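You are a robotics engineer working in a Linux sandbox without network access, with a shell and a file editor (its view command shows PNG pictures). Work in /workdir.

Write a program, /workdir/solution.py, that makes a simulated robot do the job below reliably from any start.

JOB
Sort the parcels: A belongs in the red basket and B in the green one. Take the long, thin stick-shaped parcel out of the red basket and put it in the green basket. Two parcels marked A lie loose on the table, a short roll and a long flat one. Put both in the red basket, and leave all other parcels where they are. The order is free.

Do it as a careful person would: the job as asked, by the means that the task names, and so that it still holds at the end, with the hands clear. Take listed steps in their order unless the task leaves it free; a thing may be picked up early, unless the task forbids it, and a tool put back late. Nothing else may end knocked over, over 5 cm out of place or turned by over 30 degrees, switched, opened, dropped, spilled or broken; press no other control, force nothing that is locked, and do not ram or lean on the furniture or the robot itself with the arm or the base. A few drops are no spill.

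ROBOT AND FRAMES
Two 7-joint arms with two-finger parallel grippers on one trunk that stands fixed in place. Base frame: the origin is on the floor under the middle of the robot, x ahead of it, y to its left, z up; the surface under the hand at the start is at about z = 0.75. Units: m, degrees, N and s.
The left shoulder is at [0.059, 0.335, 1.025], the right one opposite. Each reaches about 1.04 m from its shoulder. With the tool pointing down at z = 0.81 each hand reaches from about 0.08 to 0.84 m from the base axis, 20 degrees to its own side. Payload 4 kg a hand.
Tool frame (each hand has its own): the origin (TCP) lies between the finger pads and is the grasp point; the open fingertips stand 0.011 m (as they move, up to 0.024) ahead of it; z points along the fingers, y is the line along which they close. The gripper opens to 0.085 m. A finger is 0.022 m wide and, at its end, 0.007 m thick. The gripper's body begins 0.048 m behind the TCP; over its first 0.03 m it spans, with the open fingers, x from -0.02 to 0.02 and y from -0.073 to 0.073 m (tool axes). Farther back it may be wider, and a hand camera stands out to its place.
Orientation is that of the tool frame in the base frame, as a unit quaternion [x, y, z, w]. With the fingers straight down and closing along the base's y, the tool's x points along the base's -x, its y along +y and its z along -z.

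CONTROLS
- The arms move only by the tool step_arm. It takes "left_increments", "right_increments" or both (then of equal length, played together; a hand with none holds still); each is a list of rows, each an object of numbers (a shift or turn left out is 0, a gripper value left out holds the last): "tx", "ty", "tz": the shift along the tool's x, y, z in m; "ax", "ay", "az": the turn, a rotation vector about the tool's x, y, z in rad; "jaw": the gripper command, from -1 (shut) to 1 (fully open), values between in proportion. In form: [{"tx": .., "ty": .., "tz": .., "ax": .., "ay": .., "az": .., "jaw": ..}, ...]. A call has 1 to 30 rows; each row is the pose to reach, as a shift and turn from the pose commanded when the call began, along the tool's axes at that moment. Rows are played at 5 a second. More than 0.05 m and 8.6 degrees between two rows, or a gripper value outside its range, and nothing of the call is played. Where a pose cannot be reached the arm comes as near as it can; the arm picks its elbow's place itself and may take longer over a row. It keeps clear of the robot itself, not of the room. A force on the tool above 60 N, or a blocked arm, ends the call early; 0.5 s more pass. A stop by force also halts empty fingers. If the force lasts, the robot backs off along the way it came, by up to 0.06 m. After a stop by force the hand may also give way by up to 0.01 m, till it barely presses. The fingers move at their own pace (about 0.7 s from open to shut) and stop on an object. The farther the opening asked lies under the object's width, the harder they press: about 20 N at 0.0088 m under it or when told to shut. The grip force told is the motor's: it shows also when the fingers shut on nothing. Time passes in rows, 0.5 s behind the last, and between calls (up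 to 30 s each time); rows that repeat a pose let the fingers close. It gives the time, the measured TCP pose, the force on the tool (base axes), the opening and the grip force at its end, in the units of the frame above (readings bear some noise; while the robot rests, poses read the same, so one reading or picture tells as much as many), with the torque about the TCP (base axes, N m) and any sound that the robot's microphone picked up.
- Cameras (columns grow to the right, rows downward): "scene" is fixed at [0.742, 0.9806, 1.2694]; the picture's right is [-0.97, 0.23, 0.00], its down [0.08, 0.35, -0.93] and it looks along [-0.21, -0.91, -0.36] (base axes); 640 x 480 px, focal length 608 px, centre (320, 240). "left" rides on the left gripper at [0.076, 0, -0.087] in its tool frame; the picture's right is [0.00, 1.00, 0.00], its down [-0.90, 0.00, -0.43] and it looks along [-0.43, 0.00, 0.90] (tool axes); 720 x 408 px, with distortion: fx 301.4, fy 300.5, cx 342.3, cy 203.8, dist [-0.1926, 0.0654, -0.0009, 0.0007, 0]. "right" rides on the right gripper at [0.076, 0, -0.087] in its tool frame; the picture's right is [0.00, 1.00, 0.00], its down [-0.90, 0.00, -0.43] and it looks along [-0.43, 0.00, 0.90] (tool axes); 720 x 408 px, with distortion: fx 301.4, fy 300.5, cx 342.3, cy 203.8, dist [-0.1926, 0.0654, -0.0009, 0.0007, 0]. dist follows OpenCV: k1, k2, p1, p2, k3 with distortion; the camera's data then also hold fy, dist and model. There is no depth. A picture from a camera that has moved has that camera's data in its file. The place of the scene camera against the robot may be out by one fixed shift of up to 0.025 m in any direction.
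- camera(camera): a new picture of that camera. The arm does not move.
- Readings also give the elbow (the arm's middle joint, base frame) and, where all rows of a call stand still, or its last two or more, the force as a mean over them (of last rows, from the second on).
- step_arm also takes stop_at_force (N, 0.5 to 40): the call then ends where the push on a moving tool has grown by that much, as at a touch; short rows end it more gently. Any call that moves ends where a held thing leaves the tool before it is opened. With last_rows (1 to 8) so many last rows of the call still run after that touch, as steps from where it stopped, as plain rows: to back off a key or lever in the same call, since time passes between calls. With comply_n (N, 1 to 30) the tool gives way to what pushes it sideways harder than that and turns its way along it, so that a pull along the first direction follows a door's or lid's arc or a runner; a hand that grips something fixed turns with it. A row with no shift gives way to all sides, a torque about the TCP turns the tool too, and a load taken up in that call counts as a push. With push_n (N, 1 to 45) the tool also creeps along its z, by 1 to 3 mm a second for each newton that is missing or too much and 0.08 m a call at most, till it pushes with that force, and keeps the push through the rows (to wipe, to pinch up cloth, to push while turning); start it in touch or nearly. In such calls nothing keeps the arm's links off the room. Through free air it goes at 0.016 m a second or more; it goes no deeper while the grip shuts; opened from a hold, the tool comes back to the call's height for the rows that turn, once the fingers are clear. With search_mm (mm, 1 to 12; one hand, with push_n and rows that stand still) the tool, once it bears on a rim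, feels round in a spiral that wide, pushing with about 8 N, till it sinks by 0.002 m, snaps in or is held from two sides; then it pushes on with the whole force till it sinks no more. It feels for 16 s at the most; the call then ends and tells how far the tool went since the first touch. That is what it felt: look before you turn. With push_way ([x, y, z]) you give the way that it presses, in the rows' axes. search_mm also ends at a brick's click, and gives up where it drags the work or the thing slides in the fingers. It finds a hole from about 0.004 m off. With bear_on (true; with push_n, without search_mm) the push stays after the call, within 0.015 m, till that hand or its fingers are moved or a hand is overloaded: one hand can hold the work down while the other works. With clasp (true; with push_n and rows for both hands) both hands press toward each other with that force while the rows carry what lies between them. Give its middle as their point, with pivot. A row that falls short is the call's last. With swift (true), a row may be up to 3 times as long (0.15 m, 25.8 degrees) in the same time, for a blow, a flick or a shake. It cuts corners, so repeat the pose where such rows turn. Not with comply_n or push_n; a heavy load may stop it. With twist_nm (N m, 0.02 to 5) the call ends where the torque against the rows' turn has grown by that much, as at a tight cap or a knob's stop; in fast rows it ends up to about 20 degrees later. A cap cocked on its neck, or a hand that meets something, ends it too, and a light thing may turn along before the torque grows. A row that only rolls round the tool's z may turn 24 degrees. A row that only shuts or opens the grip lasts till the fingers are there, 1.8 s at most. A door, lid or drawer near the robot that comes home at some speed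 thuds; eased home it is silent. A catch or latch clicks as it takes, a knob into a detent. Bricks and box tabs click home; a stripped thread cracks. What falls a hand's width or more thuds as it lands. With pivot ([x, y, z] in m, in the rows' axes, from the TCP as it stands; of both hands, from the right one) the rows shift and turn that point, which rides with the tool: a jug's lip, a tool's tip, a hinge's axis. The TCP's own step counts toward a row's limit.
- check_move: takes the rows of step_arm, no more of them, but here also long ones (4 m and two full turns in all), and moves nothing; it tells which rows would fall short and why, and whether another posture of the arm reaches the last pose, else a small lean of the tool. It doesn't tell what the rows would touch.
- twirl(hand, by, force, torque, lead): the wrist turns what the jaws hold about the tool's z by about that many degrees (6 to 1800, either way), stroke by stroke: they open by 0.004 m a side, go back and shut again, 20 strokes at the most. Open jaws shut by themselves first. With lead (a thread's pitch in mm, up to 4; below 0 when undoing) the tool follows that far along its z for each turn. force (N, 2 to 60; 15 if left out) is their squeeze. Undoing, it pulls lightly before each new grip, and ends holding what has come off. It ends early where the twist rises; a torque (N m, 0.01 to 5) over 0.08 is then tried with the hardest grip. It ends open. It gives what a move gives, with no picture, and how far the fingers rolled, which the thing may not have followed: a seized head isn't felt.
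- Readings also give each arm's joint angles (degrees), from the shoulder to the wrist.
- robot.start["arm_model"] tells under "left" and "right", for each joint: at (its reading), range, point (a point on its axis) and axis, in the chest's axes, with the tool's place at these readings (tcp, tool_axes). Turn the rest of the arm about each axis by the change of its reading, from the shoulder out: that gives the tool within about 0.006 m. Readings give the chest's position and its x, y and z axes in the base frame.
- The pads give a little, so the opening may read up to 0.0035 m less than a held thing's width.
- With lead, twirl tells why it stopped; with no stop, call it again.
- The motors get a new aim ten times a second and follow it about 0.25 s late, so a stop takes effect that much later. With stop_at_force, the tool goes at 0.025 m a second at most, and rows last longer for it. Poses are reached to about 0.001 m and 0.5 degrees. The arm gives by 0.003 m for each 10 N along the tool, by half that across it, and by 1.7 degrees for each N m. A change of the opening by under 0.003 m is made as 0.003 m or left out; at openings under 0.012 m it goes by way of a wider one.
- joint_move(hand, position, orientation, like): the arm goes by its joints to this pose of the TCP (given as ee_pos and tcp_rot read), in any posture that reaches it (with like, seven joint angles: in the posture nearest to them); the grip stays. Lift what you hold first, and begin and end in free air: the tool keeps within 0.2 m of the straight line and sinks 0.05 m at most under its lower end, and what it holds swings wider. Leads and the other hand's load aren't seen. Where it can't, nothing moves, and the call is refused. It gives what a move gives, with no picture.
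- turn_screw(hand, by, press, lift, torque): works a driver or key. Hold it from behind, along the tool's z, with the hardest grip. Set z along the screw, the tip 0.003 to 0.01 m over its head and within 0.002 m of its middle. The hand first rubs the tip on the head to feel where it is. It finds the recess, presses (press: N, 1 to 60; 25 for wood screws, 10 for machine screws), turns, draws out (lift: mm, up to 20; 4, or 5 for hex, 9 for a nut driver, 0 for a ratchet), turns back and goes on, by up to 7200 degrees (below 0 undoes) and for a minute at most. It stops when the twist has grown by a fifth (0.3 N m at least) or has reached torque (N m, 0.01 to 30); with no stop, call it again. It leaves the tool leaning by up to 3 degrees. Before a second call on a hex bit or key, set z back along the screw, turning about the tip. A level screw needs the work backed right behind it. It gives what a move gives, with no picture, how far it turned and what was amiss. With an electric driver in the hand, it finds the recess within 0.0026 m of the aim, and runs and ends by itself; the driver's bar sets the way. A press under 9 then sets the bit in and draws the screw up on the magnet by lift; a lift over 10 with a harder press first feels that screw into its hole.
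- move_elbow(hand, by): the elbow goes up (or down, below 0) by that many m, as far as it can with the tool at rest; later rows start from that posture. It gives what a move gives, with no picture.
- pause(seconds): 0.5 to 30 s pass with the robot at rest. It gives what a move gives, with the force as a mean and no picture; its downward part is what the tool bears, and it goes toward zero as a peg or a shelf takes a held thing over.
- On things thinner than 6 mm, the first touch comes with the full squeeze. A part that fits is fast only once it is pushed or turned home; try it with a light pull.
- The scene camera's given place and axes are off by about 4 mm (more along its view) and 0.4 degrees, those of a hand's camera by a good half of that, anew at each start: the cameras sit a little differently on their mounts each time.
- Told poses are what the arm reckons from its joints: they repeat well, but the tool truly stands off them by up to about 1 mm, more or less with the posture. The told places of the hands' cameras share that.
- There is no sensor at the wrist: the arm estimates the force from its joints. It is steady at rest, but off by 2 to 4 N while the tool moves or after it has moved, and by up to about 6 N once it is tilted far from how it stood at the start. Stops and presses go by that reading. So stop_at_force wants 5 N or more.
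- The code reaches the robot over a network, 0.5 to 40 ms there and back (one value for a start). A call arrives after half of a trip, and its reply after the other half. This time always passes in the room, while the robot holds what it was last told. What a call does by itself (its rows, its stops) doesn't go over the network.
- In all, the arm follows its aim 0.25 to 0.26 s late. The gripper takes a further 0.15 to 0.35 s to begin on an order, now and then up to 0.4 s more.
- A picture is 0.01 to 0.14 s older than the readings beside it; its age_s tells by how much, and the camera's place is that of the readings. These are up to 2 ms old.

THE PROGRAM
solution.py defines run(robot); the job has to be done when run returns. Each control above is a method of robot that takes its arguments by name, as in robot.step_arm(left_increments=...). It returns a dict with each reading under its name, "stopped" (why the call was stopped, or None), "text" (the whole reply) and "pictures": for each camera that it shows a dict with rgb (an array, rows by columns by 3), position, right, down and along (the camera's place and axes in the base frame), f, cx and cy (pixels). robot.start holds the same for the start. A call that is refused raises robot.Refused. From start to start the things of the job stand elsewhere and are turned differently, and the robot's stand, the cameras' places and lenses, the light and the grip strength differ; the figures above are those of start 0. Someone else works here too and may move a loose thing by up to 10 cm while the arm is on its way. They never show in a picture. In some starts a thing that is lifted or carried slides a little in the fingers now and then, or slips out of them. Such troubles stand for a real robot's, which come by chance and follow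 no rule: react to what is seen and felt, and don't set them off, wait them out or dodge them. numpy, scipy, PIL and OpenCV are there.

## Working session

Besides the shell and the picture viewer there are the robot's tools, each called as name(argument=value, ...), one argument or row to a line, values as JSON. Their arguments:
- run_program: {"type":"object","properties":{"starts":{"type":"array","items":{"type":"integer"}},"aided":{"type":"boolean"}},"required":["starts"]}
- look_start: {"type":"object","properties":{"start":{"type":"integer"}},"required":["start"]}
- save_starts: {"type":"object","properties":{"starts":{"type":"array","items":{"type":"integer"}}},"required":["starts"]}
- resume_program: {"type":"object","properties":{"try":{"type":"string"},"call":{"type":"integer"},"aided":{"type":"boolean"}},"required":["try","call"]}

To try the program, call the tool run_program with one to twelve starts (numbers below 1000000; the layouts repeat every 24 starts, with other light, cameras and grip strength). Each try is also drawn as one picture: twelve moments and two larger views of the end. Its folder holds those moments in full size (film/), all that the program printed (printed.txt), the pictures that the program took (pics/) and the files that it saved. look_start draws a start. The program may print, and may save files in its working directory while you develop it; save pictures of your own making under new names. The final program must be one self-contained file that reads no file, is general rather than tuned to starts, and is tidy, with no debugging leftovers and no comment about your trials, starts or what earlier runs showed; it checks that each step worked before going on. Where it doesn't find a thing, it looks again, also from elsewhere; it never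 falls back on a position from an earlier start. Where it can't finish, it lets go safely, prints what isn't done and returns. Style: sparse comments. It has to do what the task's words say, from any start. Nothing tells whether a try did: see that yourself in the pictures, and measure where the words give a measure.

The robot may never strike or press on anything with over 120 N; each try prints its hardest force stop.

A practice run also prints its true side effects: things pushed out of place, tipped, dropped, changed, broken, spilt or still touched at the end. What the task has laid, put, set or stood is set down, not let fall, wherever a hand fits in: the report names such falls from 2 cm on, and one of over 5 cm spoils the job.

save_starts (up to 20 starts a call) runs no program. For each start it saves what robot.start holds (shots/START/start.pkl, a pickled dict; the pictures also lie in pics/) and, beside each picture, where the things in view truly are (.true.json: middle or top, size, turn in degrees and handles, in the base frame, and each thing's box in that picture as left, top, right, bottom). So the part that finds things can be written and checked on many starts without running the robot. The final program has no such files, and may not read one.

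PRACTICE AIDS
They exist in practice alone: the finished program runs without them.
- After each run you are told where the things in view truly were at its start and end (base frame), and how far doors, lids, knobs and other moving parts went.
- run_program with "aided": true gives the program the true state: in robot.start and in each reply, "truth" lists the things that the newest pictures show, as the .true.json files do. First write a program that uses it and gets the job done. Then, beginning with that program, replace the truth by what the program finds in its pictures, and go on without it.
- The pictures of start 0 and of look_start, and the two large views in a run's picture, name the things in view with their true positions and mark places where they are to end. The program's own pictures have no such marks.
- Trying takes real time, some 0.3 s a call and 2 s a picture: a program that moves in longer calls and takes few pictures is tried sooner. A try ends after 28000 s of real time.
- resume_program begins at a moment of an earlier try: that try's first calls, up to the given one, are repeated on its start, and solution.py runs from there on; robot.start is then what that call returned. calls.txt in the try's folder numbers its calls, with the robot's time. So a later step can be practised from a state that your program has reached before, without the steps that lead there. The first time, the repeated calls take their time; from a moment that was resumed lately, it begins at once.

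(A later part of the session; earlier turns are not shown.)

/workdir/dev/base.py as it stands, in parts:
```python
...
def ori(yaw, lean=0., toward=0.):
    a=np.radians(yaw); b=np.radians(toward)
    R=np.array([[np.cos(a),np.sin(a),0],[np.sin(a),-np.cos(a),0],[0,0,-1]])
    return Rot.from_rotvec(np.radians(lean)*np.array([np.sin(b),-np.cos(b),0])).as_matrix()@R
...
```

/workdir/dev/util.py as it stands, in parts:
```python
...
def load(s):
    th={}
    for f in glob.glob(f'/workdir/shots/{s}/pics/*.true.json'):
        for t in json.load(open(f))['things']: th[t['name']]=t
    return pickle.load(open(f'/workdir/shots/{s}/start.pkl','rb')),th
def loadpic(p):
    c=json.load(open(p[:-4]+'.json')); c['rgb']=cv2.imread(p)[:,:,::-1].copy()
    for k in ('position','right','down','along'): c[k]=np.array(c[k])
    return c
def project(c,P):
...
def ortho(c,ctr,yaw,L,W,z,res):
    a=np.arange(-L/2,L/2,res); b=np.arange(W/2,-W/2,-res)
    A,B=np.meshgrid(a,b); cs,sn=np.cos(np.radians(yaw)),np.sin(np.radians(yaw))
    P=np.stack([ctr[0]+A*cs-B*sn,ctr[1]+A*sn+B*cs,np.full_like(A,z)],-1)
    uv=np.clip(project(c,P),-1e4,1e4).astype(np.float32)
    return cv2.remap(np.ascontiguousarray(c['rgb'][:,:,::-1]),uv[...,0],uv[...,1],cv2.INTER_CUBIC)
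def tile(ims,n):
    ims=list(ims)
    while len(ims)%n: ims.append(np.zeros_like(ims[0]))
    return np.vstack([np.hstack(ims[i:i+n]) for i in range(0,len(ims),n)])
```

run_program(
  starts=[12,13,14,15,16,17,18,19,20,21,22,23],
  aided=true,
)

```text
start 12: the program ran to its end; ended at 28 s after 31 calls; force stops 0; side effects: none; picture: runs/006_start12/film.png
truly, at the start (base frame, m): thin stick parcel middle [0.794, 0.084, 0.766], turned -20.0 degrees; green basket top [0.769, -0.386, 0.754], turned 0.0 degrees; long flat parcel middle [0.499, 0.286, 0.76], turned 31.0 degrees; red basket top [0.813, 0.145, 0.754], turned -91.0 degrees; short roll parcel middle [0.528, 0.02, 0.761], turned 55.0 degrees
truly, at the end (base frame, m): thin stick parcel middle [0.794, 0.084, 0.766], turned -20.0 degrees; green basket top [0.769, -0.386, 0.754], turned 0.0 degrees; long flat parcel middle [0.499, 0.286, 0.76], turned 31.0 degrees; red basket top [0.813, 0.145, 0.754], turned -91.0 degrees; short roll parcel middle [0.528, 0.02, 0.761], turned 55.0 degrees; square parcel middle [0.748, 0.026, 0.77], turned -96.0 degrees; small flat parcel middle [0.73, 0.213, 0.761], turned -109.0 degrees; red basket middle [0.813, 0.145, 0.81], turned -91.0 degrees; tiny parcel middle [0.834, 0.019, 0.761], turned -2.0 degrees
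far t 9.4 stop None []
     left [0.6802, 0.2195, 1.0994] F [0.9, -0.7, -1.9] w 0.0853 0.0 [-3.0, 23.1, -25.9, 80.3, 27.8, 47.7, -31.4]
     right [0.6797, -0.2793, 1.1002] F [-0.1, 1.5, -0.1] w 0.0853 0.1 [-137.1, -30.1, -115.5, 82.1, -42.0, 52.4, 26.7]
flat t 20.0 stop None []
     left [0.449, 0.2857, 0.9504] F [-0.6, -0.3, -0.2] w 0.0853 0.0 [-16.4, 5.7, -28.0, 127.7, 19.0, 23.8, -26.6]
     right [0.3498, -0.4196, 1.1004] F [0.3, 0.2, -0.6] w 0.0853 0.2 [-128.0, 15.5, -122.2, 103.7, 12.7, 74.7, 4.0]
roll t 28.5 stop None []
     left [0.3496, 0.4501, 1.1002] F [0.8, -0.8, -0.5] w 0.0853 0.1 [-42.2, -6.5, -12.7, 103.2, -6.7, 74.2, 30.9]
     right [0.4281, 0.0204, 0.9498] F [1.7, 0.6, -0.5] w 0.0853 0.0 [-102.3, -26.7, -144.6, 101.1, 5.2, 39.4, -51.3]

start 13: the program ran to its end; ended at 27 s after 31 calls; force stops 0; side effects: none; picture: runs/006_start13/film.png
truly, at the start (base frame, m): thin stick parcel middle [0.744, 0.184, 0.766], turned -20.0 degrees; green basket top [0.771, -0.43, 0.754], turned -86.0 degrees; long flat parcel middle [0.503, 0.32, 0.76], turned -75.0 degrees; red basket top [0.763, 0.246, 0.754], turned -91.0 degrees; short roll parcel middle [0.423, -0.15, 0.761], turned 33.0 degrees; right drawer of the table middle [0.548, -0.24, 0.655], slid to 0.0 (shut 0.0, open 0.31); parcel 4253 8915 middle [0.707, -0.339, 0.771], turned -89.0 degrees
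truly, at the end (base frame, m): thin stick parcel middle [0.744, 0.184, 0.766], turned -20.0 degrees; green basket top [0.771, -0.43, 0.754], turned -86.0 degrees; long flat parcel middle [0.503, 0.32, 0.76], turned -75.0 degrees; red basket top [0.763, 0.246, 0.754], turned -91.0 degrees; short roll parcel middle [0.423, -0.15, 0.761], turned 33.0 degrees; right drawer of the table middle [0.548, -0.24, 0.655], slid to 0.0 (shut 0.0, open 0.31)
truly, parts that move: right drawer of the table slides from 0 (shut) to 310 (open) mm: 0 at the start, 0 to 0 on the way, 0 at the end; left drawer of the table slides from 0 (shut) to 310 (open) mm: 0 at the start, 0 to 0 on the way, 0 at the end
far t 8.9 stop None []
     left [0.6799, 0.2203, 1.1007] F [-2.5, -4.0, 1.1] w 0.0851 0.0 [-0.4, 22.3, -21.5, 80.6, 24.8, 46.8, -29.5]
     right [0.6807, -0.28, 1.1008] F [0.0, -0.5, -1.0] w 0.0851 0.2 [-15.4, 22.3, -31.9, 82.6, 25.0, 45.2, -23.3]
flat t 20.1 stop None []
     left [0.4529, 0.3207, 0.9502] F [-1.8, -3.5, 1.4] w 0.0851 0.1 [-23.9, 5.7, -27.8, 127.7, 11.1, 22.7, -12.4]
     right [0.3501, -0.4202, 1.0989] F [0.3, -1.3, 0.8] w 0.0851 0.0 [-67.3, -9.7, -37.0, 104.1, -11.4, 75.1, 32.4]
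roll t 27.2 stop None []
     left [0.3502, 0.4502, 1.1] F [-0.3, -3.9, 0.7] w 0.0851 0.1 [-47.0, -6.2, -16.8, 102.9, -7.3, 74.5, 31.6]
     right [0.3224, -0.15, 0.9506] F [0.2, 0.7, 0.3] w 0.0851 0.1 [-53.4, -33.4, -72.4, 132.3, -36.7, 39.0, 2.3]

start 14: the program ran to its end; ended at 17 s after 31 calls; force stops 0; side effects: none; picture: runs/006_start14/film.png
truly, at the start (base frame, m): thin stick parcel middle [0.744, 0.134, 0.766], turned -20.0 degrees; green basket top [0.838, -0.375, 0.754], turned 174.0 degrees; long flat parcel middle [0.491, 0.121, 0.76], turned 119.0 degrees; red basket top [0.763, 0.196, 0.754], turned -91.0 degrees; short roll parcel middle [0.444, -0.449, 0.761], turned 171.0 degrees
truly, at the end (base frame, m): thin stick parcel middle [0.744, 0.134, 0.766], turned -20.0 degrees; long flat parcel middle [0.491, 0.121, 0.76], turned 119.0 degrees; red basket top [0.763, 0.196, 0.754], turned -91.0 degrees; short roll parcel middle [0.444, -0.449, 0.761], turned 171.0 degrees
far t 5.9 stop None []
     left [0.3826, 0.3877, 1.1487] F [-1.0, 0.8, -1.2] w 0.0852 0.0 [45.8, 45.4, 127.5, 87.7, -40.2, 117.2, -175.5]
     right [0.4053, -0.2663, 1.1504] F [0.8, -0.8, 0.3] w 0.0852 0.0 [13.6, 2.4, 6.4, 85.1, -3.4, 89.2, 91.2]
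flat t 10.8 stop None []
     left [0.3847, 0.3861, 1.1411] F [-1.3, 1.0, -1.4] w 0.0852 0.0 [45.3, 46.6, 128.4, 89.5, -41.7, 117.2, -175.6]
     right [0.4948, -0.3066, 1.1034] F [1.7, 0.3, 0.2] w 0.0852 0.0 [8.1, 8.0, 12.5, 89.0, -10.2, 72.1, 71.9]
roll t 17.3 stop None []
     left [0.3838, 0.3871, 1.1393] F [-1.0, 0.7, 0.0] w 0.0852 0.1 [45.2, 46.8, 128.6, 89.9, -41.7, 117.1, -175.9]
     right [0.3437, -0.4484, 0.95] F [-0.6, 1.8, 0.8] w 0.0852 0.1 [-5.5, -6.9, 29.8, 138.8, -23.6, 28.4, 54.3]

start 15: the program ran to its end; ended at 14 s after 31 calls; force stops 0; side effects: none; picture: runs/006_start15/film.png
truly, at the start (base frame, m): thin stick parcel middle [0.694, 0.184, 0.766], turned -20.0 degrees; green basket top [0.78, -0.265, 0.754], turned 117.0 degrees; long flat parcel middle [0.401, 0.515, 0.76], turned 20.0 degrees; red basket top [0.713, 0.245, 0.754], turned -91.0 degrees; short roll parcel middle [0.476, 0.237, 0.761], turned 80.0 degrees; small flat parcel middle [0.63, 0.313, 0.761], turned -109.0 degrees; red basket middle [0.713, 0.245, 0.81], turned -91.0 degrees
truly, at the end (base frame, m): thin stick parcel middle [0.694, 0.184, 0.766], turned -20.0 degrees; green basket top [0.78, -0.265, 0.754], turned 117.0 degrees; long flat parcel middle [0.401, 0.515, 0.76], turned 20.0 degrees; red basket top [0.713, 0.245, 0.754], turned -91.0 degrees; short roll parcel middle [0.476, 0.237, 0.761], turned 80.0 degrees; square parcel middle [0.648, 0.126, 0.77], turned -96.0 degrees; tiny parcel middle [0.734, 0.119, 0.761], turned -2.0 degrees; red basket middle [0.713, 0.245, 0.81], turned -91.0 degrees; small flat parcel middle [0.63, 0.313, 0.761], turned -109.0 degrees
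far t 4.2 stop None []
     left [0.4276, 0.3818, 1.1287] F [0.6, -0.1, 1.8] w 0.0851 0.0 [42.3, 48.9, 122.4, 85.0, -46.4, 117.0, -175.7]
     right [0.4108, -0.2453, 1.143] F [-1.3, 0.3, -0.8] w 0.0851 0.1 [24.6, 3.5, 14.7, 85.4, -3.6, 87.9, 89.4]
flat t 9.2 stop None []
     left [0.4259, 0.3842, 1.1187] F [-0.2, -0.3, 0.7] w 0.0851 0.0 [41.2, 50.8, 124.5, 87.9, -48.3, 117.5, -175.2]
     right [0.4798, -0.2619, 1.1002] F [0.7, 0.2, 0.1] w 0.0851 0.1 [21.0, 6.4, 19.2, 91.6, -9.7, 70.9, 67.3]
roll t 14.0 stop None []
     left [0.425, 0.385, 1.1178] F [0.6, -1.1, 1.5] w 0.0851 0.1 [41.2, 50.9, 124.6, 88.1, -48.2, 117.5, -175.4]
     right [0.4461, 0.0433, 1.0087] F [0.2, -1.3, 0.7] w 0.0851 0.1 [63.8, 21.6, 17.8, 91.4, 7.2, 50.6, -25.4]

start 16: the program ran to its end; ended at 28 s after 31 calls; force stops 0; side effects: none; picture: runs/006_start16/film.png
truly, at the start (base frame, m): thin stick parcel middle [0.694, 0.134, 0.766], turned -20.0 degrees; green basket top [0.851, -0.258, 0.754], turned -78.0 degrees; long flat parcel middle [0.41, 0.322, 0.76], turned -71.0 degrees; red basket top [0.713, 0.195, 0.754], turned -91.0 degrees; short roll parcel middle [0.543, -0.009, 0.761], turned -143.0 degrees
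truly, at the end (base frame, m): thin stick parcel middle [0.694, 0.134, 0.766], turned -20.0 degrees; long flat parcel middle [0.41, 0.322, 0.76], turned -71.0 degrees; red basket top [0.713, 0.195, 0.754], turned -91.0 degrees; short roll parcel middle [0.543, -0.009, 0.761], turned -143.0 degrees; square parcel middle [0.648, 0.076, 0.77], turned -96.0 degrees; tiny parcel middle [0.734, 0.069, 0.761], turned -2.0 degrees; red basket middle [0.713, 0.195, 0.81], turned -91.0 degrees; small flat parcel middle [0.63, 0.263, 0.761], turned -109.0 degrees; parcel 4253 8915 middle [0.776, -0.177, 0.771], turned -81.0 degrees; big parcel middle [0.774, 0.247, 0.786], turned -92.0 degrees
far t 9.2 stop None []
     left [0.6807, 0.2211, 1.0998] F [-1.0, -0.8, 0.0] w 0.0851 0.1 [2.2, 21.9, -17.1, 80.6, 21.6, 46.1, -26.9]
     right [0.681, -0.2808, 1.0992] F [-3.6, -0.2, -1.8] w 0.0851 0.0 [8.2, 19.3, 2.8, 83.3, 3.5, 42.6, -7.7]
flat t 20.3 stop None []
     left [0.3601, 0.3222, 0.9504] F [0.3, -0.2, -0.7] w 0.0851 0.1 [-8.6, -8.8, -8.8, 140.6, -3.5, 23.0, 2.5]
     right [0.3491, -0.4178, 1.1002] F [-0.6, -0.7, -1.2] w 0.0851 0.1 [-11.7, -8.7, 7.6, 105.2, -2.3, 73.9, 19.3]
roll t 27.9 stop None []
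     left [0.3507, 0.45, 1.1004] F [0.4, 0.3, 0.7] w 0.0851 0.2 [-16.2, -6.5, 9.4, 103.3, -3.3, 74.4, 26.3]
     right [0.4433, -0.0097, 0.9502] F [-0.6, -1.1, -1.6] w 0.0851 0.0 [38.3, 22.8, -17.9, 104.2, 39.2, 45.4, -80.0]

start 17: the program ran to its end; ended at 29 s after 31 calls; force stops 0; side effects: none; picture: runs/006_start17/film.png
truly, at the start (base frame, m): thin stick parcel middle [0.744, 0.184, 0.766], turned -20.0 degrees; green basket top [0.842, -0.213, 0.754], turned -43.0 degrees; long flat parcel middle [0.508, 0.257, 0.76], turned -84.0 degrees; red basket top [0.763, 0.246, 0.754], turned -91.0 degrees; short roll parcel middle [0.457, 0.022, 0.761], turned -67.0 degrees; parcel 4253 8915 middle [0.734, -0.19, 0.771], turned -46.0 degrees
truly, at the end (base frame, m): thin stick parcel middle [0.744, 0.184, 0.766], turned -20.0 degrees; long flat parcel middle [0.508, 0.257, 0.76], turned -84.0 degrees; red basket top [0.763, 0.246, 0.754], turned -91.0 degrees; short roll parcel middle [0.457, 0.022, 0.761], turned -67.0 degrees; square parcel middle [0.698, 0.126, 0.77], turned -96.0 degrees; right drawer of the table middle [0.548, -0.24, 0.655], slid to 0.0 (shut 0.0, open 0.31)
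truly, parts that move: right drawer of the table slides from 0 (shut) to 310 (open) mm: 0 at the start, 0 to 0 on the way, 0 at the end
far t 9.1 stop None []
     left [0.6797, 0.2188, 1.0986] F [-0.7, 0.1, -0.3] w 0.0851 0.0 [-13.1, 26.4, -43.1, 80.2, 39.7, 51.3, -38.9]
     right [0.6801, -0.2803, 1.1] F [-0.3, 0.4, 0.2] w 0.0851 0.1 [-9.4, 20.9, -22.7, 82.8, 19.1, 44.1, -19.1]
flat t 20.1 stop None []
     left [0.458, 0.2568, 0.951] F [-0.5, -1.0, -0.4] w 0.0851 0.0 [-25.4, 10.1, -45.7, 124.9, 33.3, 28.0, -45.5]
     right [0.3484, -0.4176, 1.1012] F [1.7, 1.4, -0.2] w 0.0851 0.0 [-40.8, -8.3, -16.5, 104.3, -6.7, 74.7, 25.4]
roll t 29.0 stop None []
     left [0.3504, 0.4501, 1.1001] F [0.3, -0.4, -1.0] w 0.0851 0.2 [-63.7, -6.9, -31.1, 102.7, -9.3, 74.7, 34.3]
     right [0.3575, 0.0213, 0.9499] F [-0.1, 1.3, -0.4] w 0.0851 0.1 [30.1, 27.2, -48.3, 107.1, 53.8, 59.6, -104.9]

start 18: the program ran to its end; ended at 17 s after 31 calls; force stops 0; side effects: none; picture: runs/006_start18/film.png
truly, at the start (base frame, m): thin stick parcel middle [0.744, 0.084, 0.766], turned -20.0 degrees; green basket top [0.851, -0.465, 0.754], turned 133.0 degrees; long flat parcel middle [0.445, -0.091, 0.76], turned 46.0 degrees; red basket top [0.763, 0.146, 0.754], turned -91.0 degrees; short roll parcel middle [0.468, -0.377, 0.761], turned -21.0 degrees
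truly, at the end (base frame, m): thin stick parcel middle [0.744, 0.084, 0.766], turned -20.0 degrees; long flat parcel middle [0.445, -0.091, 0.76], turned 46.0 degrees; red basket top [0.763, 0.146, 0.754], turned -91.0 degrees; short roll parcel middle [0.468, -0.377, 0.761], turned -21.0 degrees; right drawer of the table middle [0.548, -0.34, 0.655], slid to 0.0 (shut 0.0, open 0.31)
truly, parts that move: right drawer of the table slides from 0 (shut) to 310 (open) mm: 0 at the start, 0 to 0 on the way, 0 at the end
far t 5.8 stop None []
     left [0.4171, 0.3968, 1.1248] F [-0.7, 1.1, 1.5] w 0.0853 0.0 [40.1, 49.5, 123.5, 86.5, -45.8, 117.2, -175.5]
     right [0.4172, -0.2816, 1.1432] F [-0.4, 0.0, 0.3] w 0.0853 0.0 [-46.2, 9.6, -61.1, 83.4, 6.1, 88.2, 84.0]
flat t 10.5 stop None []
     left [0.4177, 0.3942, 1.1182] F [-0.1, 2.4, 1.7] w 0.0853 0.1 [40.2, 50.8, 124.8, 88.1, -46.9, 117.4, -175.8]
     right [0.5067, -0.3408, 1.0983] F [2.2, 1.8, -0.8] w 0.0853 0.0 [-45.4, 16.2, -50.5, 85.6, 5.9, 71.9, 61.8]
roll t 17.0 stop None []
     left [0.4158, 0.3954, 1.1174] F [0.4, 2.9, 1.9] w 0.0853 0.0 [40.4, 50.7, 125.2, 89.1, -47.0, 116.9, -175.6]
     right [0.3681, -0.377, 0.9504] F [-0.4, 2.1, 2.1] w 0.0853 0.1 [-35.0, -6.5, -18.0, 138.4, -20.8, 25.3, 33.6]

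start 19: the program ran to its end; ended at 27 s after 31 calls; force stops 0; side effects: none; picture: runs/006_start19/film.png
truly, at the start (base frame, m): thin stick parcel middle [0.744, 0.084, 0.766], turned -20.0 degrees; green basket top [0.864, -0.398, 0.754], turned 74.0 degrees; long flat parcel middle [0.519, 0.362, 0.76], turned -139.0 degrees; red basket top [0.763, 0.145, 0.754], turned -91.0 degrees; short roll parcel middle [0.446, -0.335, 0.761], turned -84.0 degrees; small flat parcel middle [0.68, 0.213, 0.761], turned -109.0 degrees
truly, at the end (base frame, m): thin stick parcel middle [0.744, 0.084, 0.766], turned -20.0 degrees; long flat parcel middle [0.519, 0.362, 0.76], turned -139.0 degrees; red basket top [0.763, 0.145, 0.754], turned -91.0 degrees; short roll parcel middle [0.446, -0.335, 0.761], turned -84.0 degrees
truly, parts that move: left drawer of the table slides from 0 (shut) to 310 (open) mm: 0 at the start, 0 to 0 on the way, 0 at the end
far t 8.8 stop None []
     left [0.6798, 0.2197, 1.1001] F [1.3, -0.9, -0.8] w 0.0853 0.1 [-1.7, 22.5, -23.5, 80.7, 26.4, 46.9, -30.4]
     right [0.6803, -0.2807, 1.0996] F [0.9, 1.8, 0.3] w 0.0853 0.0 [-133.4, -35.9, -103.0, 81.9, -53.5, 58.8, 33.4]
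flat t 20.2 stop None []
     left [0.4681, 0.3607, 0.9502] F [1.2, -0.7, -2.1] w 0.0853 0.1 [-36.9, 8.7, -33.9, 125.1, 7.8, 23.0, -2.4]
     right [0.3505, -0.4217, 1.1004] F [0.6, 0.9, 1.6] w 0.0853 0.2 [-103.9, -19.2, -56.8, 103.4, -23.9, 81.1, 50.4]
roll t 26.5 stop None []
     left [0.3497, 0.4504, 1.1002] F [0.6, -1.3, -0.6] w 0.0853 0.0 [-54.8, -6.5, -23.3, 102.8, -8.4, 74.6, 33.2]
     right [0.3467, -0.3358, 0.9502] F [-1.1, 2.5, 0.5] w 0.0853 0.0 [-84.1, -25.3, -53.2, 141.0, -51.1, 43.1, 65.2]

start 20: the program ran to its end; ended at 28 s after 31 calls; force stops 0; side effects: none; picture: runs/006_start20/film.png
truly, at the start (base frame, m): thin stick parcel middle [0.694, 0.134, 0.766], turned -20.0 degrees; green basket top [0.797, -0.315, 0.754], turned 32.0 degrees; long flat parcel middle [0.438, 0.078, 0.76], turned 103.0 degrees; red basket top [0.713, 0.195, 0.754], turned -91.0 degrees; short roll parcel middle [0.414, -0.378, 0.761], turned -92.0 degrees; square parcel middle [0.648, 0.076, 0.77], turned -96.0 degrees; small flat parcel middle [0.63, 0.263, 0.761], turned -109.0 degrees; red basket middle [0.713, 0.195, 0.81], turned -91.0 degrees; tiny parcel middle [0.734, 0.069, 0.761], turned -2.0 degrees
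truly, at the end (base frame, m): thin stick parcel middle [0.694, 0.134, 0.766], turned -20.0 degrees; long flat parcel middle [0.438, 0.078, 0.76], turned 103.0 degrees; red basket top [0.713, 0.195, 0.754], turned -91.0 degrees; short roll parcel middle [0.414, -0.378, 0.761], turned -92.0 degrees; right drawer of the table middle [0.498, -0.29, 0.655], slid to 0.0 (shut 0.0, open 0.31); parcel 2041 4531 middle [0.686, -0.317, 0.775], turned 37.0 degrees
truly, parts that move: right drawer of the table slides from 0 (shut) to 310 (open) mm: 0 at the start, 0 to 0 on the way, 0 at the end
far t 9.0 stop None []
     left [0.6791, 0.2188, 1.0991] F [-1.8, 2.1, -0.9] w 0.0853 0.0 [-1.7, 22.4, -23.3, 81.0, 25.7, 46.5, -29.7]
     right [0.6802, -0.2797, 1.0996] F [3.6, 0.0, 0.3] w 0.0853 0.1 [-19.6, 23.8, -39.0, 82.5, 30.4, 46.5, -27.2]
flat t 20.0 stop None []
     left [0.3877, 0.0776, 0.9505] F [1.3, 0.0, -1.3] w 0.0853 0.1 [35.0, 12.8, -20.0, 118.7, 38.9, 41.0, -82.0]
     right [0.3509, -0.4199, 1.1009] F [2.9, 2.2, 0.9] w 0.0853 0.1 [-69.0, -9.7, -38.9, 103.6, -11.2, 75.5, 32.4]
roll t 28.0 stop None []
     left [0.3508, 0.4494, 1.0985] F [-0.2, -0.9, -0.2] w 0.0853 0.1 [1.9, -8.0, 24.8, 104.4, -0.8, 73.4, 23.0]
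     right [0.3141, -0.3783, 0.9503] F [2.9, 0.1, 0.8] w 0.0853 0.1 [-68.2, -18.5, -31.4, 144.0, -41.5, 38.0, 66.7]

start 21: the program ran to its end; ended at 29 s after 31 calls; force stops 0; side effects: none; picture: runs/006_start21/film.png
truly, at the start (base frame, m): thin stick parcel middle [0.744, 0.134, 0.766], turned -20.0 degrees; green basket top [0.873, -0.214, 0.754], turned 82.0 degrees; long flat parcel middle [0.445, 0.163, 0.76], turned -174.0 degrees; red basket top [0.763, 0.195, 0.754], turned -91.0 degrees; short roll parcel middle [0.551, -0.2, 0.761], turned -84.0 degrees
truly, at the end (base frame, m): thin stick parcel middle [0.744, 0.134, 0.766], turned -20.0 degrees; long flat parcel middle [0.445, 0.163, 0.76], turned -174.0 degrees; red basket top [0.763, 0.195, 0.754], turned -91.0 degrees; short roll parcel middle [0.551, -0.2, 0.761], turned -84.0 degrees; right drawer of the table middle [0.548, -0.29, 0.655], slid to 0.0 (shut 0.0, open 0.31); parcel 2041 4531 middle [0.803, -0.3, 0.775], turned 86.0 degrees; square parcel middle [0.698, 0.076, 0.77], turned -96.0 degrees; green basket middle [0.873, -0.214, 0.81], turned 82.0 degrees
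truly, parts that move: left drawer of the table slides from 0 (shut) to 310 (open) mm: 0 at the start, 0 to 0 on the way, 0 at the end; right drawer of the table slides from 0 (shut) to 310 (open) mm: 0 at the start, 0 to 0 on the way, 0 at the end
far t 9.4 stop None []
     left [0.6801, 0.2199, 1.1001] F [0.0, 0.4, 2.3] w 0.0853 0.0 [-130.4, -32.3, -113.9, 79.9, -39.9, 52.7, 18.5]
     right [0.6802, -0.2803, 1.1006] F [0.9, 1.4, -0.2] w 0.0853 0.0 [-14.0, 22.2, -30.5, 82.3, 25.1, 45.8, -23.7]
flat t 21.3 stop None []
     left [0.3948, 0.1628, 0.951] F [2.9, 0.8, 1.9] w 0.0853 0.1 [-75.1, -24.8, -89.9, 126.5, -31.4, 32.5, 3.2]
     right [0.35, -0.4205, 1.0999] F [0.9, 2.2, 0.5] w 0.0853 0.1 [-53.9, -8.4, -26.7, 104.0, -8.8, 74.9, 28.9]
roll t 29.3 stop None []
     left [0.3505, 0.4504, 1.1] F [1.3, -0.6, 0.8] w 0.0853 0.0 [-63.8, -6.5, -31.5, 102.4, -8.9, 75.0, 34.0]
     right [0.4511, -0.2004, 0.9499] F [1.2, 1.5, 0.3] w 0.0853 0.1 [6.1, 9.1, -22.4, 123.7, 31.3, 28.8, -52.7]

start 22: the program ran to its end; ended at 28 s after 31 calls; force stops 0; side effects: none; picture: runs/006_start22/film.png
truly, at the start (base frame, m): thin stick parcel middle [0.744, 0.134, 0.766], turned -20.0 degrees; green basket top [0.752, -0.225, 0.754], turned 0.0 degrees; long flat parcel middle [0.49, 0.566, 0.76], turned -80.0 degrees; red basket top [0.763, 0.195, 0.754], turned -91.0 degrees; short roll parcel middle [0.49, -0.176, 0.761], turned 65.0 degrees; parcel 2041 4531 middle [0.657, -0.167, 0.775], turned 4.0 degrees; small flat parcel middle [0.68, 0.263, 0.761], turned -109.0 degrees; parcel 4253 8915 middle [0.657, -0.282, 0.771], turned -3.0 degrees
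truly, at the end (base frame, m): thin stick parcel middle [0.744, 0.134, 0.766], turned -20.0 degrees; green basket top [0.752, -0.225, 0.754], turned 0.0 degrees; long flat parcel middle [0.49, 0.566, 0.76], turned -80.0 degrees; red basket top [0.763, 0.195, 0.754], turned -91.0 degrees; short roll parcel middle [0.49, -0.176, 0.761], turned 65.0 degrees; parcel 2041 4531 middle [0.657, -0.167, 0.775], turned 4.0 degrees; parcel 4253 8915 middle [0.657, -0.282, 0.771], turned -3.0 degrees; green basket middle [0.752, -0.225, 0.81], turned 0.0 degrees; square parcel middle [0.698, 0.076, 0.77], turned -96.0 degrees
far t 9.1 stop None []
     left [0.6802, 0.2203, 1.0997] F [-0.1, 0.6, -0.1] w 0.0853 0.1 [-12.4, 25.8, -41.0, 80.2, 37.5, 50.5, -37.8]
     right [0.6798, -0.2799, 1.0992] F [0.8, -1.3, 1.0] w 0.0853 0.1 [-10.7, 21.4, -24.9, 82.5, 20.6, 44.8, -20.4]
flat t 20.6 stop None []
     left [0.4397, 0.5651, 0.9498] F [-0.1, 1.2, -0.9] w 0.0853 0.1 [-92.3, 29.5, -67.8, 114.4, 25.1, 33.6, 14.1]
     right [0.3497, -0.4208, 1.1007] F [0.6, 0.2, 0.8] w 0.0853 0.2 [-42.1, -8.0, -17.0, 104.2, -7.0, 74.7, 26.7]
roll t 28.1 stop None []
     left [0.35, 0.4495, 1.0995] F [-1.0, 1.7, -0.8] w 0.0853 0.0 [-127.9, 14.8, -116.3, 102.4, 12.1, 74.4, 9.7]
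     right [0.3897, -0.1768, 0.9507] F [1.7, 0.1, 0.6] w 0.0853 0.0 [5.0, 4.4, -33.9, 129.2, 35.2, 31.7, -65.9]

start 23: the program ran to its end; ended at 28 s after 31 calls; force stops 0; side effects: none; picture: runs/006_start23/film.png
truly, at the start (base frame, m): thin stick parcel middle [0.694, 0.134, 0.766], turned -20.0 degrees; green basket top [0.743, -0.274, 0.754], turned -89.0 degrees; long flat parcel middle [0.494, 0.283, 0.76], turned 96.0 degrees; red basket top [0.713, 0.195, 0.754], turned -91.0 degrees; short roll parcel middle [0.501, -0.226, 0.761], turned 49.0 degrees; parcel 4253 8915 middle [0.684, -0.18, 0.771], turned -92.0 degrees; small flat parcel middle [0.63, 0.263, 0.761], turned -109.0 degrees; green basket middle [0.743, -0.274, 0.81], turned -89.0 degrees; right drawer of the table middle [0.498, -0.29, 0.655], slid to 0.0 (shut 0.0, open 0.31)
truly, at the end (base frame, m): thin stick parcel middle [0.694, 0.134, 0.766], turned -20.0 degrees; long flat parcel middle [0.494, 0.283, 0.76], turned 96.0 degrees; red basket top [0.713, 0.195, 0.754], turned -91.0 degrees; short roll parcel middle [0.501, -0.226, 0.761], turned 49.0 degrees; right drawer of the table middle [0.498, -0.29, 0.655], slid to 0.0 (shut 0.0, open 0.31); parcel 4253 8915 middle [0.684, -0.18, 0.771], turned -92.0 degrees; green basket middle [0.743, -0.274, 0.81], turned -89.0 degrees; square parcel middle [0.648, 0.076, 0.77], turned -96.0 degrees; parcel 2041 4531 middle [0.799, -0.178, 0.775], turned -85.0 degrees
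truly, parts that move: right drawer of the table slides from 0 (shut) to 310 (open) mm: 0 at the start, 0 to 0 on the way, 0 at the end; left drawer of the table slides from 0 (shut) to 310 (open) mm: 0 at the start, 0 to 0 on the way, 0 at the end
far t 9.7 stop None []
     left [0.6796, 0.2191, 1.0998] F [1.4, 1.3, -0.8] w 0.0853 0.0 [-13.0, 26.1, -42.7, 80.4, 39.3, 50.8, -38.9]
     right [0.6793, -0.2796, 1.1005] F [1.9, -1.2, 1.8] w 0.0853 0.2 [-28.2, 28.3, -55.3, 82.2, 42.6, 51.2, -35.3]
flat t 20.8 stop None []
     left [0.4444, 0.2835, 0.9496] F [1.7, 0.3, -0.5] w 0.0853 0.1 [-35.3, 7.4, -48.9, 128.2, 26.1, 24.3, -33.7]
     right [0.3496, -0.4187, 1.1014] F [0.4, 0.2, 1.1] w 0.0853 0.0 [-113.0, 22.5, -118.4, 103.4, 21.5, 78.0, -8.3]
roll t 28.3 stop None []
     left [0.3493, 0.4494, 1.0999] F [1.7, 0.5, 0.5] w 0.0853 0.0 [-62.4, -6.8, -30.1, 102.7, -9.0, 74.9, 33.8]
     right [0.4007, -0.2257, 0.9502] F [2.5, -0.2, 1.3] w 0.0853 0.1 [-84.4, -7.4, -100.8, 130.9, 1.4, 23.9, -19.2]
```

```bash
cd /workdir/dev; python3 -c "
from util import *
for s in (0,2,3,6,9,12,14,18):
    d,_=load(s); print(s,d['left_joint angles'],d['right_joint angles'])
"
cat >> util.py <<'E'
def dataset(s):
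    r=glob.glob(f'/workdir/runs/00[56]_start{s}')[0]
    th=json.load(open(r+'/truth.json'))
    return {h:[loadpic(p) for p in sorted(glob.glob(r+f'/pics/*_{h}.png'))] for h in('left','right','scene')},th
GOOD=[s for s in range(24) if s not in(2,6,14,15,18)]
E
python3 -c "
from util import *
ims=[]
for s in GOOD[:16]:
    P,th=dataset(s); ims.append(P['left'][3]['rgb'][:370,110:590,::-1])
cv2.imwrite('/tmp/a.png',cv2.resize(tile(ims,4),None,fx=.8,fy=.8,interpolation=cv2.INTER_AREA))
ims=[]
for s in range(24):
    P,th=dataset(s); t=th['short roll parcel']; ims.append(ortho(P['right'][-3],t['centre'],t['yaw'],.18,.1,.765,.00075))
cv2.imwrite('/tmp/b.png',tile(ims,6))
"
```

```text
0 [-14.2, 15.1, -48.3, 79.1, 11.2, 90.7, 147.0] [-3.2, 17.0, -39.1, 78.9, 10.6, 87.8, 144.9]
2 [28.0, 22.5, 53.2, 75.8, -17.8, 90.2, -157.1] [39.3, 12.7, -0.8, 70.4, 0.2, 96.9, 139.9]
3 [119.5, -31.1, 82.7, 85.4, 31.1, 97.5, 146.5] [13.0, 19.4, -24.7, 69.7, 8.0, 92.5, 143.7]
6 [25.2, 18.3, 52.7, 82.8, -14.5, 86.0, -152.9] [20.9, 23.3, -19.6, 71.1, 7.7, 86.9, 140.6]
9 [28.3, 40.0, -12.7, 38.2, 8.3, 102.4, 143.7] [106.3, -28.3, 59.3, 85.8, 25.3, 107.8, 137.9]
12 [-1.5, 8.8, -24.6, 74.5, 3.7, 97.5, 157.7] [-27.0, 19.5, -67.6, 81.4, 18.0, 90.8, 140.9]
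14 [-21.7, 4.6, 17.3, 82.1, -1.4, 93.5, -141.2] [25.3, 3.1, -6.8, 80.2, 0.4, 96.7, 148.0]
18 [-9.4, 24.6, 35.0, 75.8, -13.9, 83.8, -136.6] [-40.4, 20.2, -81.5, 81.3, 20.1, 95.1, 141.2]
```

View /tmp/a.png

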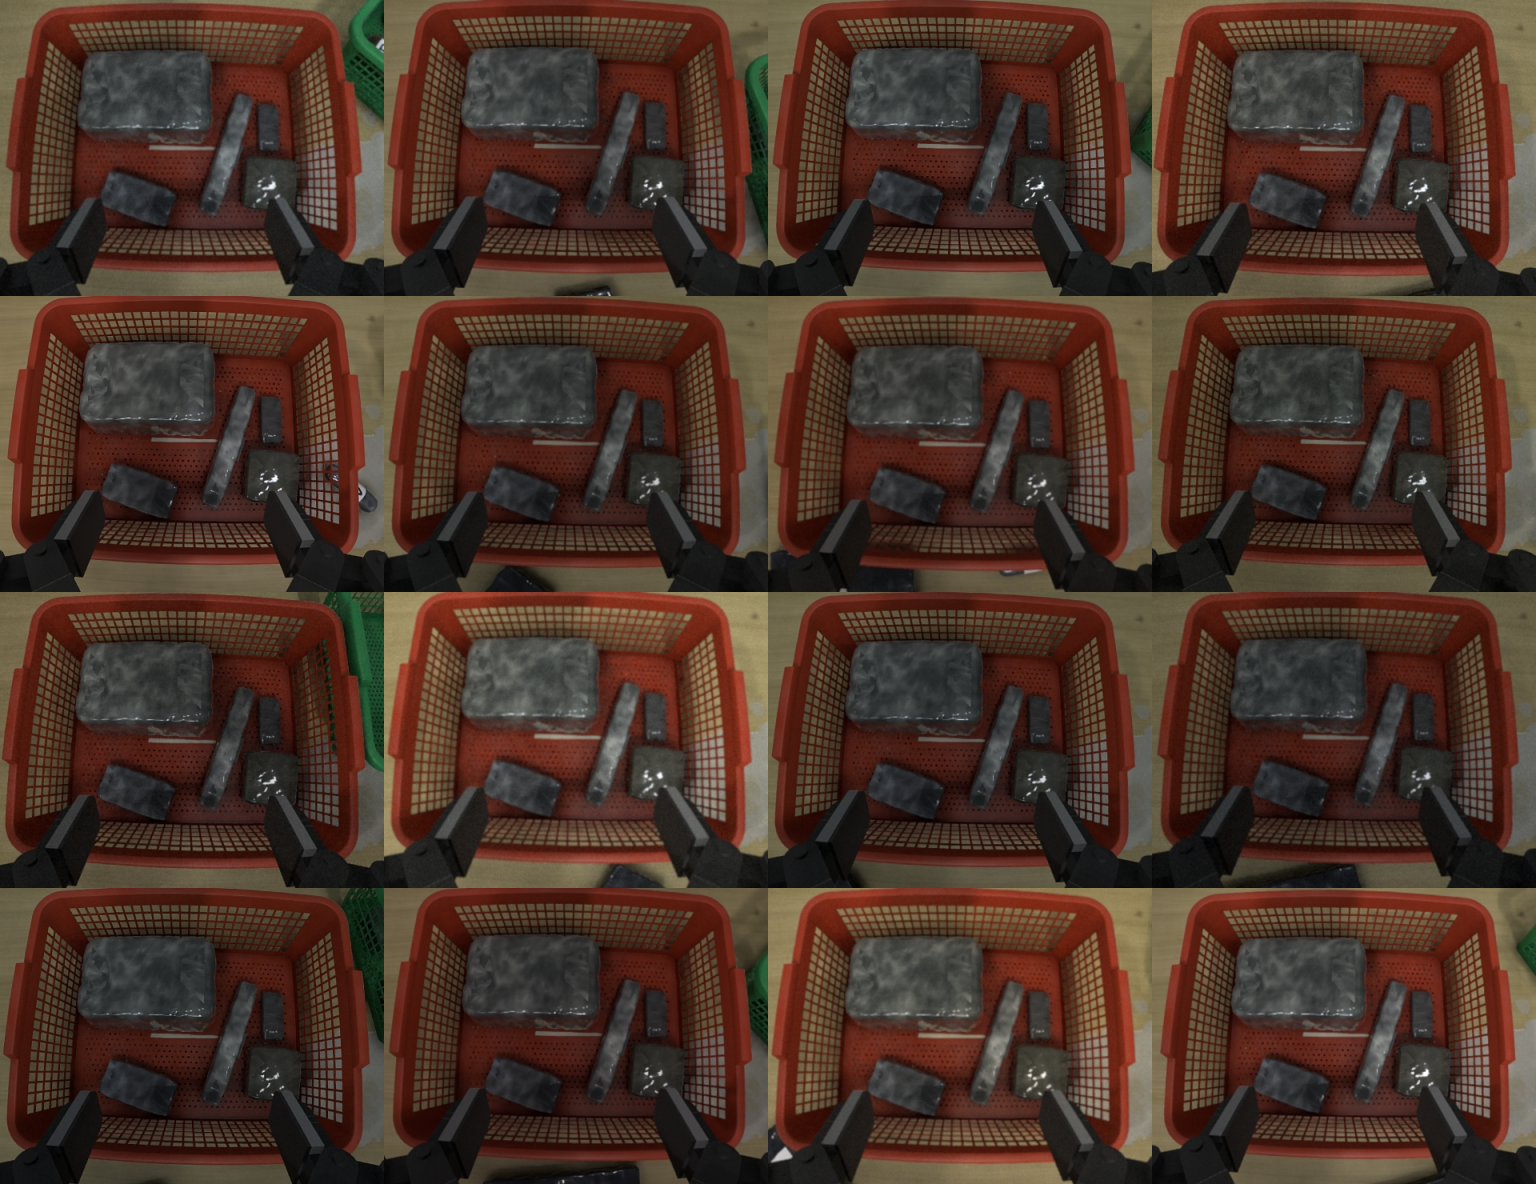

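View /tmp/b.png

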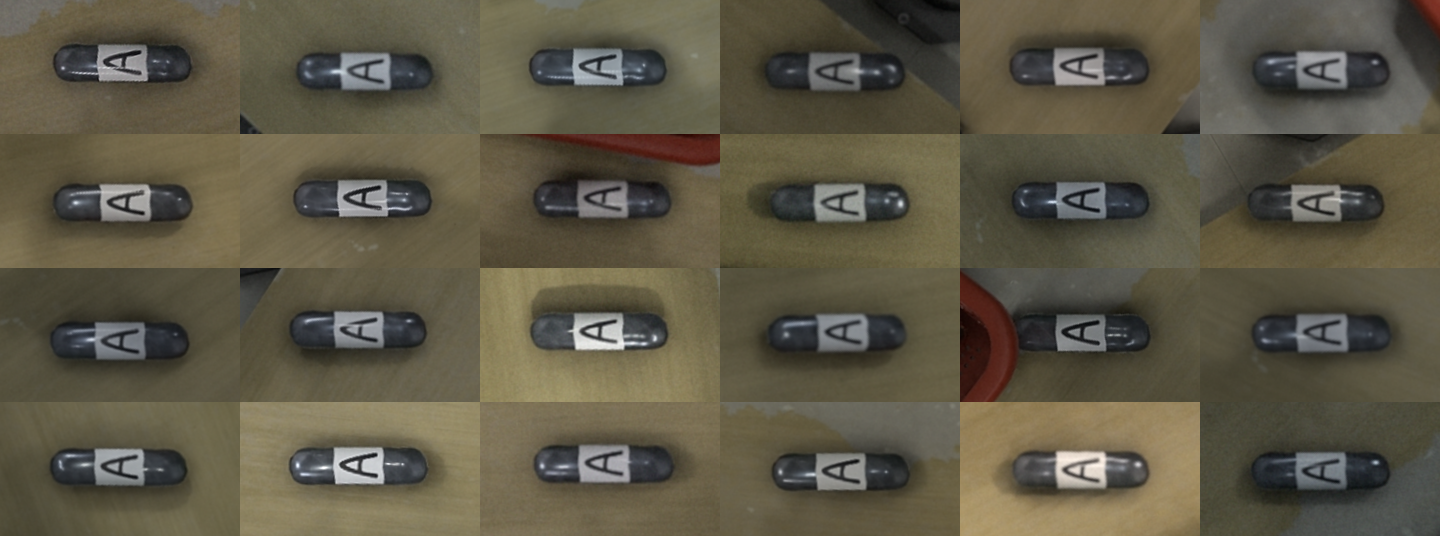

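```bash
cd /workdir/dev; cat > st.py <<'E'
from util import *
import time
from scipy import ndimage as ndi
TABLE=.75
def fingermask(shape):
    m=np.ones(shape[:2],np.uint8)
    cv2.fillPoly(m,[np.array([(0,375),(80,305),(145,300),(205,232),(258,232),(258,315),(240,368),(450,368),(430,315),(430,232),(485,232),(545,300),(610,305),(720,385),(720,408),(0,408)])],0)
    return m
def feats(c):
    im=cv2.GaussianBlur(c['rgb'].astype(np.float32),(0,0),.8)
    l=np.log(im+12)
    g=l.mean(2); hp=g-cv2.GaussianBlur(g,(0,0),4)
    return np.dstack([hp*2,l[...,0]-l[...,1],l[...,1]-l[...,2],fingermask(im.shape).astype(np.float32)])
def sweep(views,ctr,half,res=.002):
    X,Y=np.meshgrid(np.arange(-half[0],half[0],res)+ctr[0],np.arange(-half[1],half[1],res)+ctr[1],indexing='ij')
    F=[feats(c) for c in views]
    hs=np.arange(-.006,.13,.003); C=[];M=[]
    for h in hs:
        P=np.dstack([X,Y,np.full_like(X,TABLE+h)])
        S=[]
        for c,f in zip(views,F):
            uv=project(c,P).astype(np.float32); S.append(cv2.remap(f,uv[...,0],uv[...,1],cv2.INTER_LINEAR))
        num=np.zeros(X.shape,np.float32); den=num.copy()
        for i in range(len(S)):
            for j in range(i):
                w=(S[i][...,3]>.99)&(S[j][...,3]>.99)
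                num+=w*np.minimum(np.abs(S[i]-S[j])[...,:3].sum(2),.35); den+=w
        cost=(num+.15*.3)/(den+.3)
        C.append(cv2.GaussianBlur(cost,(0,0),1.5)); 
        S=np.array(S); w=S[...,3:]>.99; M.append((S*w).sum(0)/(w.sum(0)+1e-3))
    C=np.array(C,np.float32).transpose(1,2,0)
    T=np.zeros_like(C)
    for ax in(0,1):
        for sg in(1,-1):
            c=np.moveaxis(C,ax,0)[::sg]; t=np.moveaxis(T,ax,0)[::sg]; L=c[0]*0
            for i in range(len(c)):
                L=L-L.min(1,keepdims=True); b=np.minimum(L,.35)
                b[:,1:]=np.minimum(b[:,1:],L[:,:-1]+.04); b[:,:-1]=np.minimum(b[:,:-1],L[:,1:]+.04)
                L=c[i]+b; t[i]+=L
    k=T.argmin(2); M=np.array(M); col=np.take_along_axis(M,k[None,...,None],0)[0]
    return X,Y,hs[k],col
if __name__=='__main__':
  ims=[]
  for s in (0,1,4,5,8,9):
    P,th=dataset(s); t=th['red basket']; c=t.get('top') or t['centre']
    t0=time.time(); X,Y,H,col=sweep(P['left'][3:8],c,(.2,.22)); print(s,round(time.time()-t0,1),end=' ')
    for n in('big parcel','thin stick parcel','square parcel','small flat parcel','tiny parcel'):
        p=th[n]['centre']; m=np.hypot(X-p[0],Y-p[1])<.012; print(n[:6],round(np.median(H[m])+TABLE-th[n]['foot_top_z'][1],3),end=' ')
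    print()
    ims.append(cv2.applyColorMap(np.clip((H+.01)*2400,0,255).astype(np.uint8),cv2.COLORMAP_TURBO))
    ims.append(cv2.cvtColor(np.clip(col[...,1]*200+40,0,255).astype(np.uint8),cv2.COLOR_GRAY2BGR))
    t=th['green basket']; c=t.get('top') or t['centre']
    X,Y,H,col=sweep(P['right'][3:8],c,(.2,.22))
    ims.append(cv2.applyColorMap(np.clip((H+.01)*2400,0,255).astype(np.uint8),cv2.COLORMAP_TURBO))
    X,Y,H,col=sweep(P['right'][-3:],th['short roll parcel']['centre'],(.2,.22))
    ims.append(cv2.applyColorMap(np.clip((H+.01)*2400,0,255).astype(np.uint8),cv2.COLORMAP_TURBO))
  cv2.imwrite('/tmp/a.png',tile([i[::-1,::-1] for i in ims],8))
E
python3 st.py
```

```text
0 1.6 big pa -0.002 thin s -0.004 square -0.003 small  -0.001 tiny p -0.003 
1 1.5 big pa 0.004 thin s 0.002 square 0.0 small  0.002 tiny p 0.003 
4 1.6 big pa 0.001 thin s 0.002 square 0.0 small  0.002 tiny p 0.0 
5 1.5 big pa 0.001 thin s -0.001 square 0.0 small  -0.001 tiny p 0.0 
8 1.4 big pa 0.001 thin s -0.001 square 0.003 small  0.002 tiny p 0.0 
9 1.5 big pa -0.002 thin s -0.004 square -0.003 small  -0.004 tiny p -0.006 
```

View /tmp/a.png

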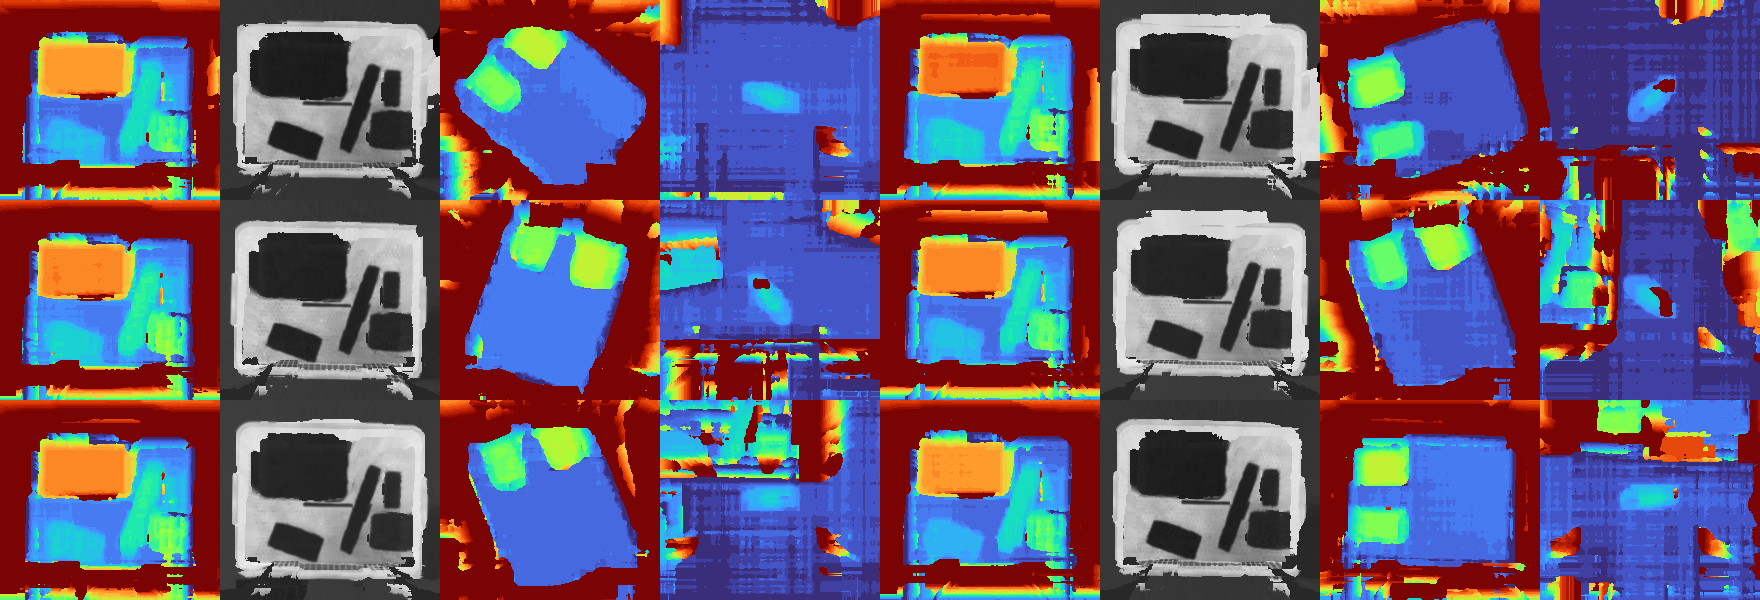

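```bash
cd /workdir/dev; cat > t1.py <<'E'
from util import *
from base import ori
P,th=dataset(10); t=th['red basket']; c=t.get('top') or t['centre']
ims=[]
for z in (.754,.862):
    im=np.median([ortho(v,c,t['yaw'],.44,.36,z,.0005/.8) for v in P['left'][3:8]],0).astype(np.uint8)
    for k in range(0,704,32): cv2.line(im,(k,0),(k,704),(255,255,255) if k==352 else (200,120,0),1); cv2.line(im,(0,k),(704,k),(255,255,255) if k==288 else (200,120,0),1)
    ims.append(im)
top=np.hstack(ims)
ims=[]
for s in (4,10):
  P,th=dataset(s); v=P['right'][-3]; r=th['short roll parcel']['centre']; p=np.array([r[0]-.05,r[1],.95]); R=ori(0,25)
  print(R.T@(v['position']-p))
  im=cv2.resize(v['rgb'][210:370,170:522,::-1],None,fx=2,fy=2,interpolation=cv2.INTER_CUBIC); im=(255*(im/255.)**.6).astype(np.uint8)
  for sg in(1,-1):
    pts=np.array([[.011,.0495*sg,-.01],[.011,.0495*sg,.011],[.011,.0425*sg,.011],[-.011,.0425*sg,.011],[-.011,.0425*sg,-.026]])
    uv=(project(v,p+pts@R.T)-[170,210])*2
    cv2.polylines(im,[np.round(uv).astype(np.int32)],False,(0,255,0),1)
  ims.append(im)
cv2.imwrite('/tmp/a.png',np.vstack([top[:,:1408],np.hstack(ims)]))
E
python3 t1.py
```

```text
[ 0.07413088  0.0011     -0.08514871]
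[ 0.07477751  0.0008     -0.08440583]
```

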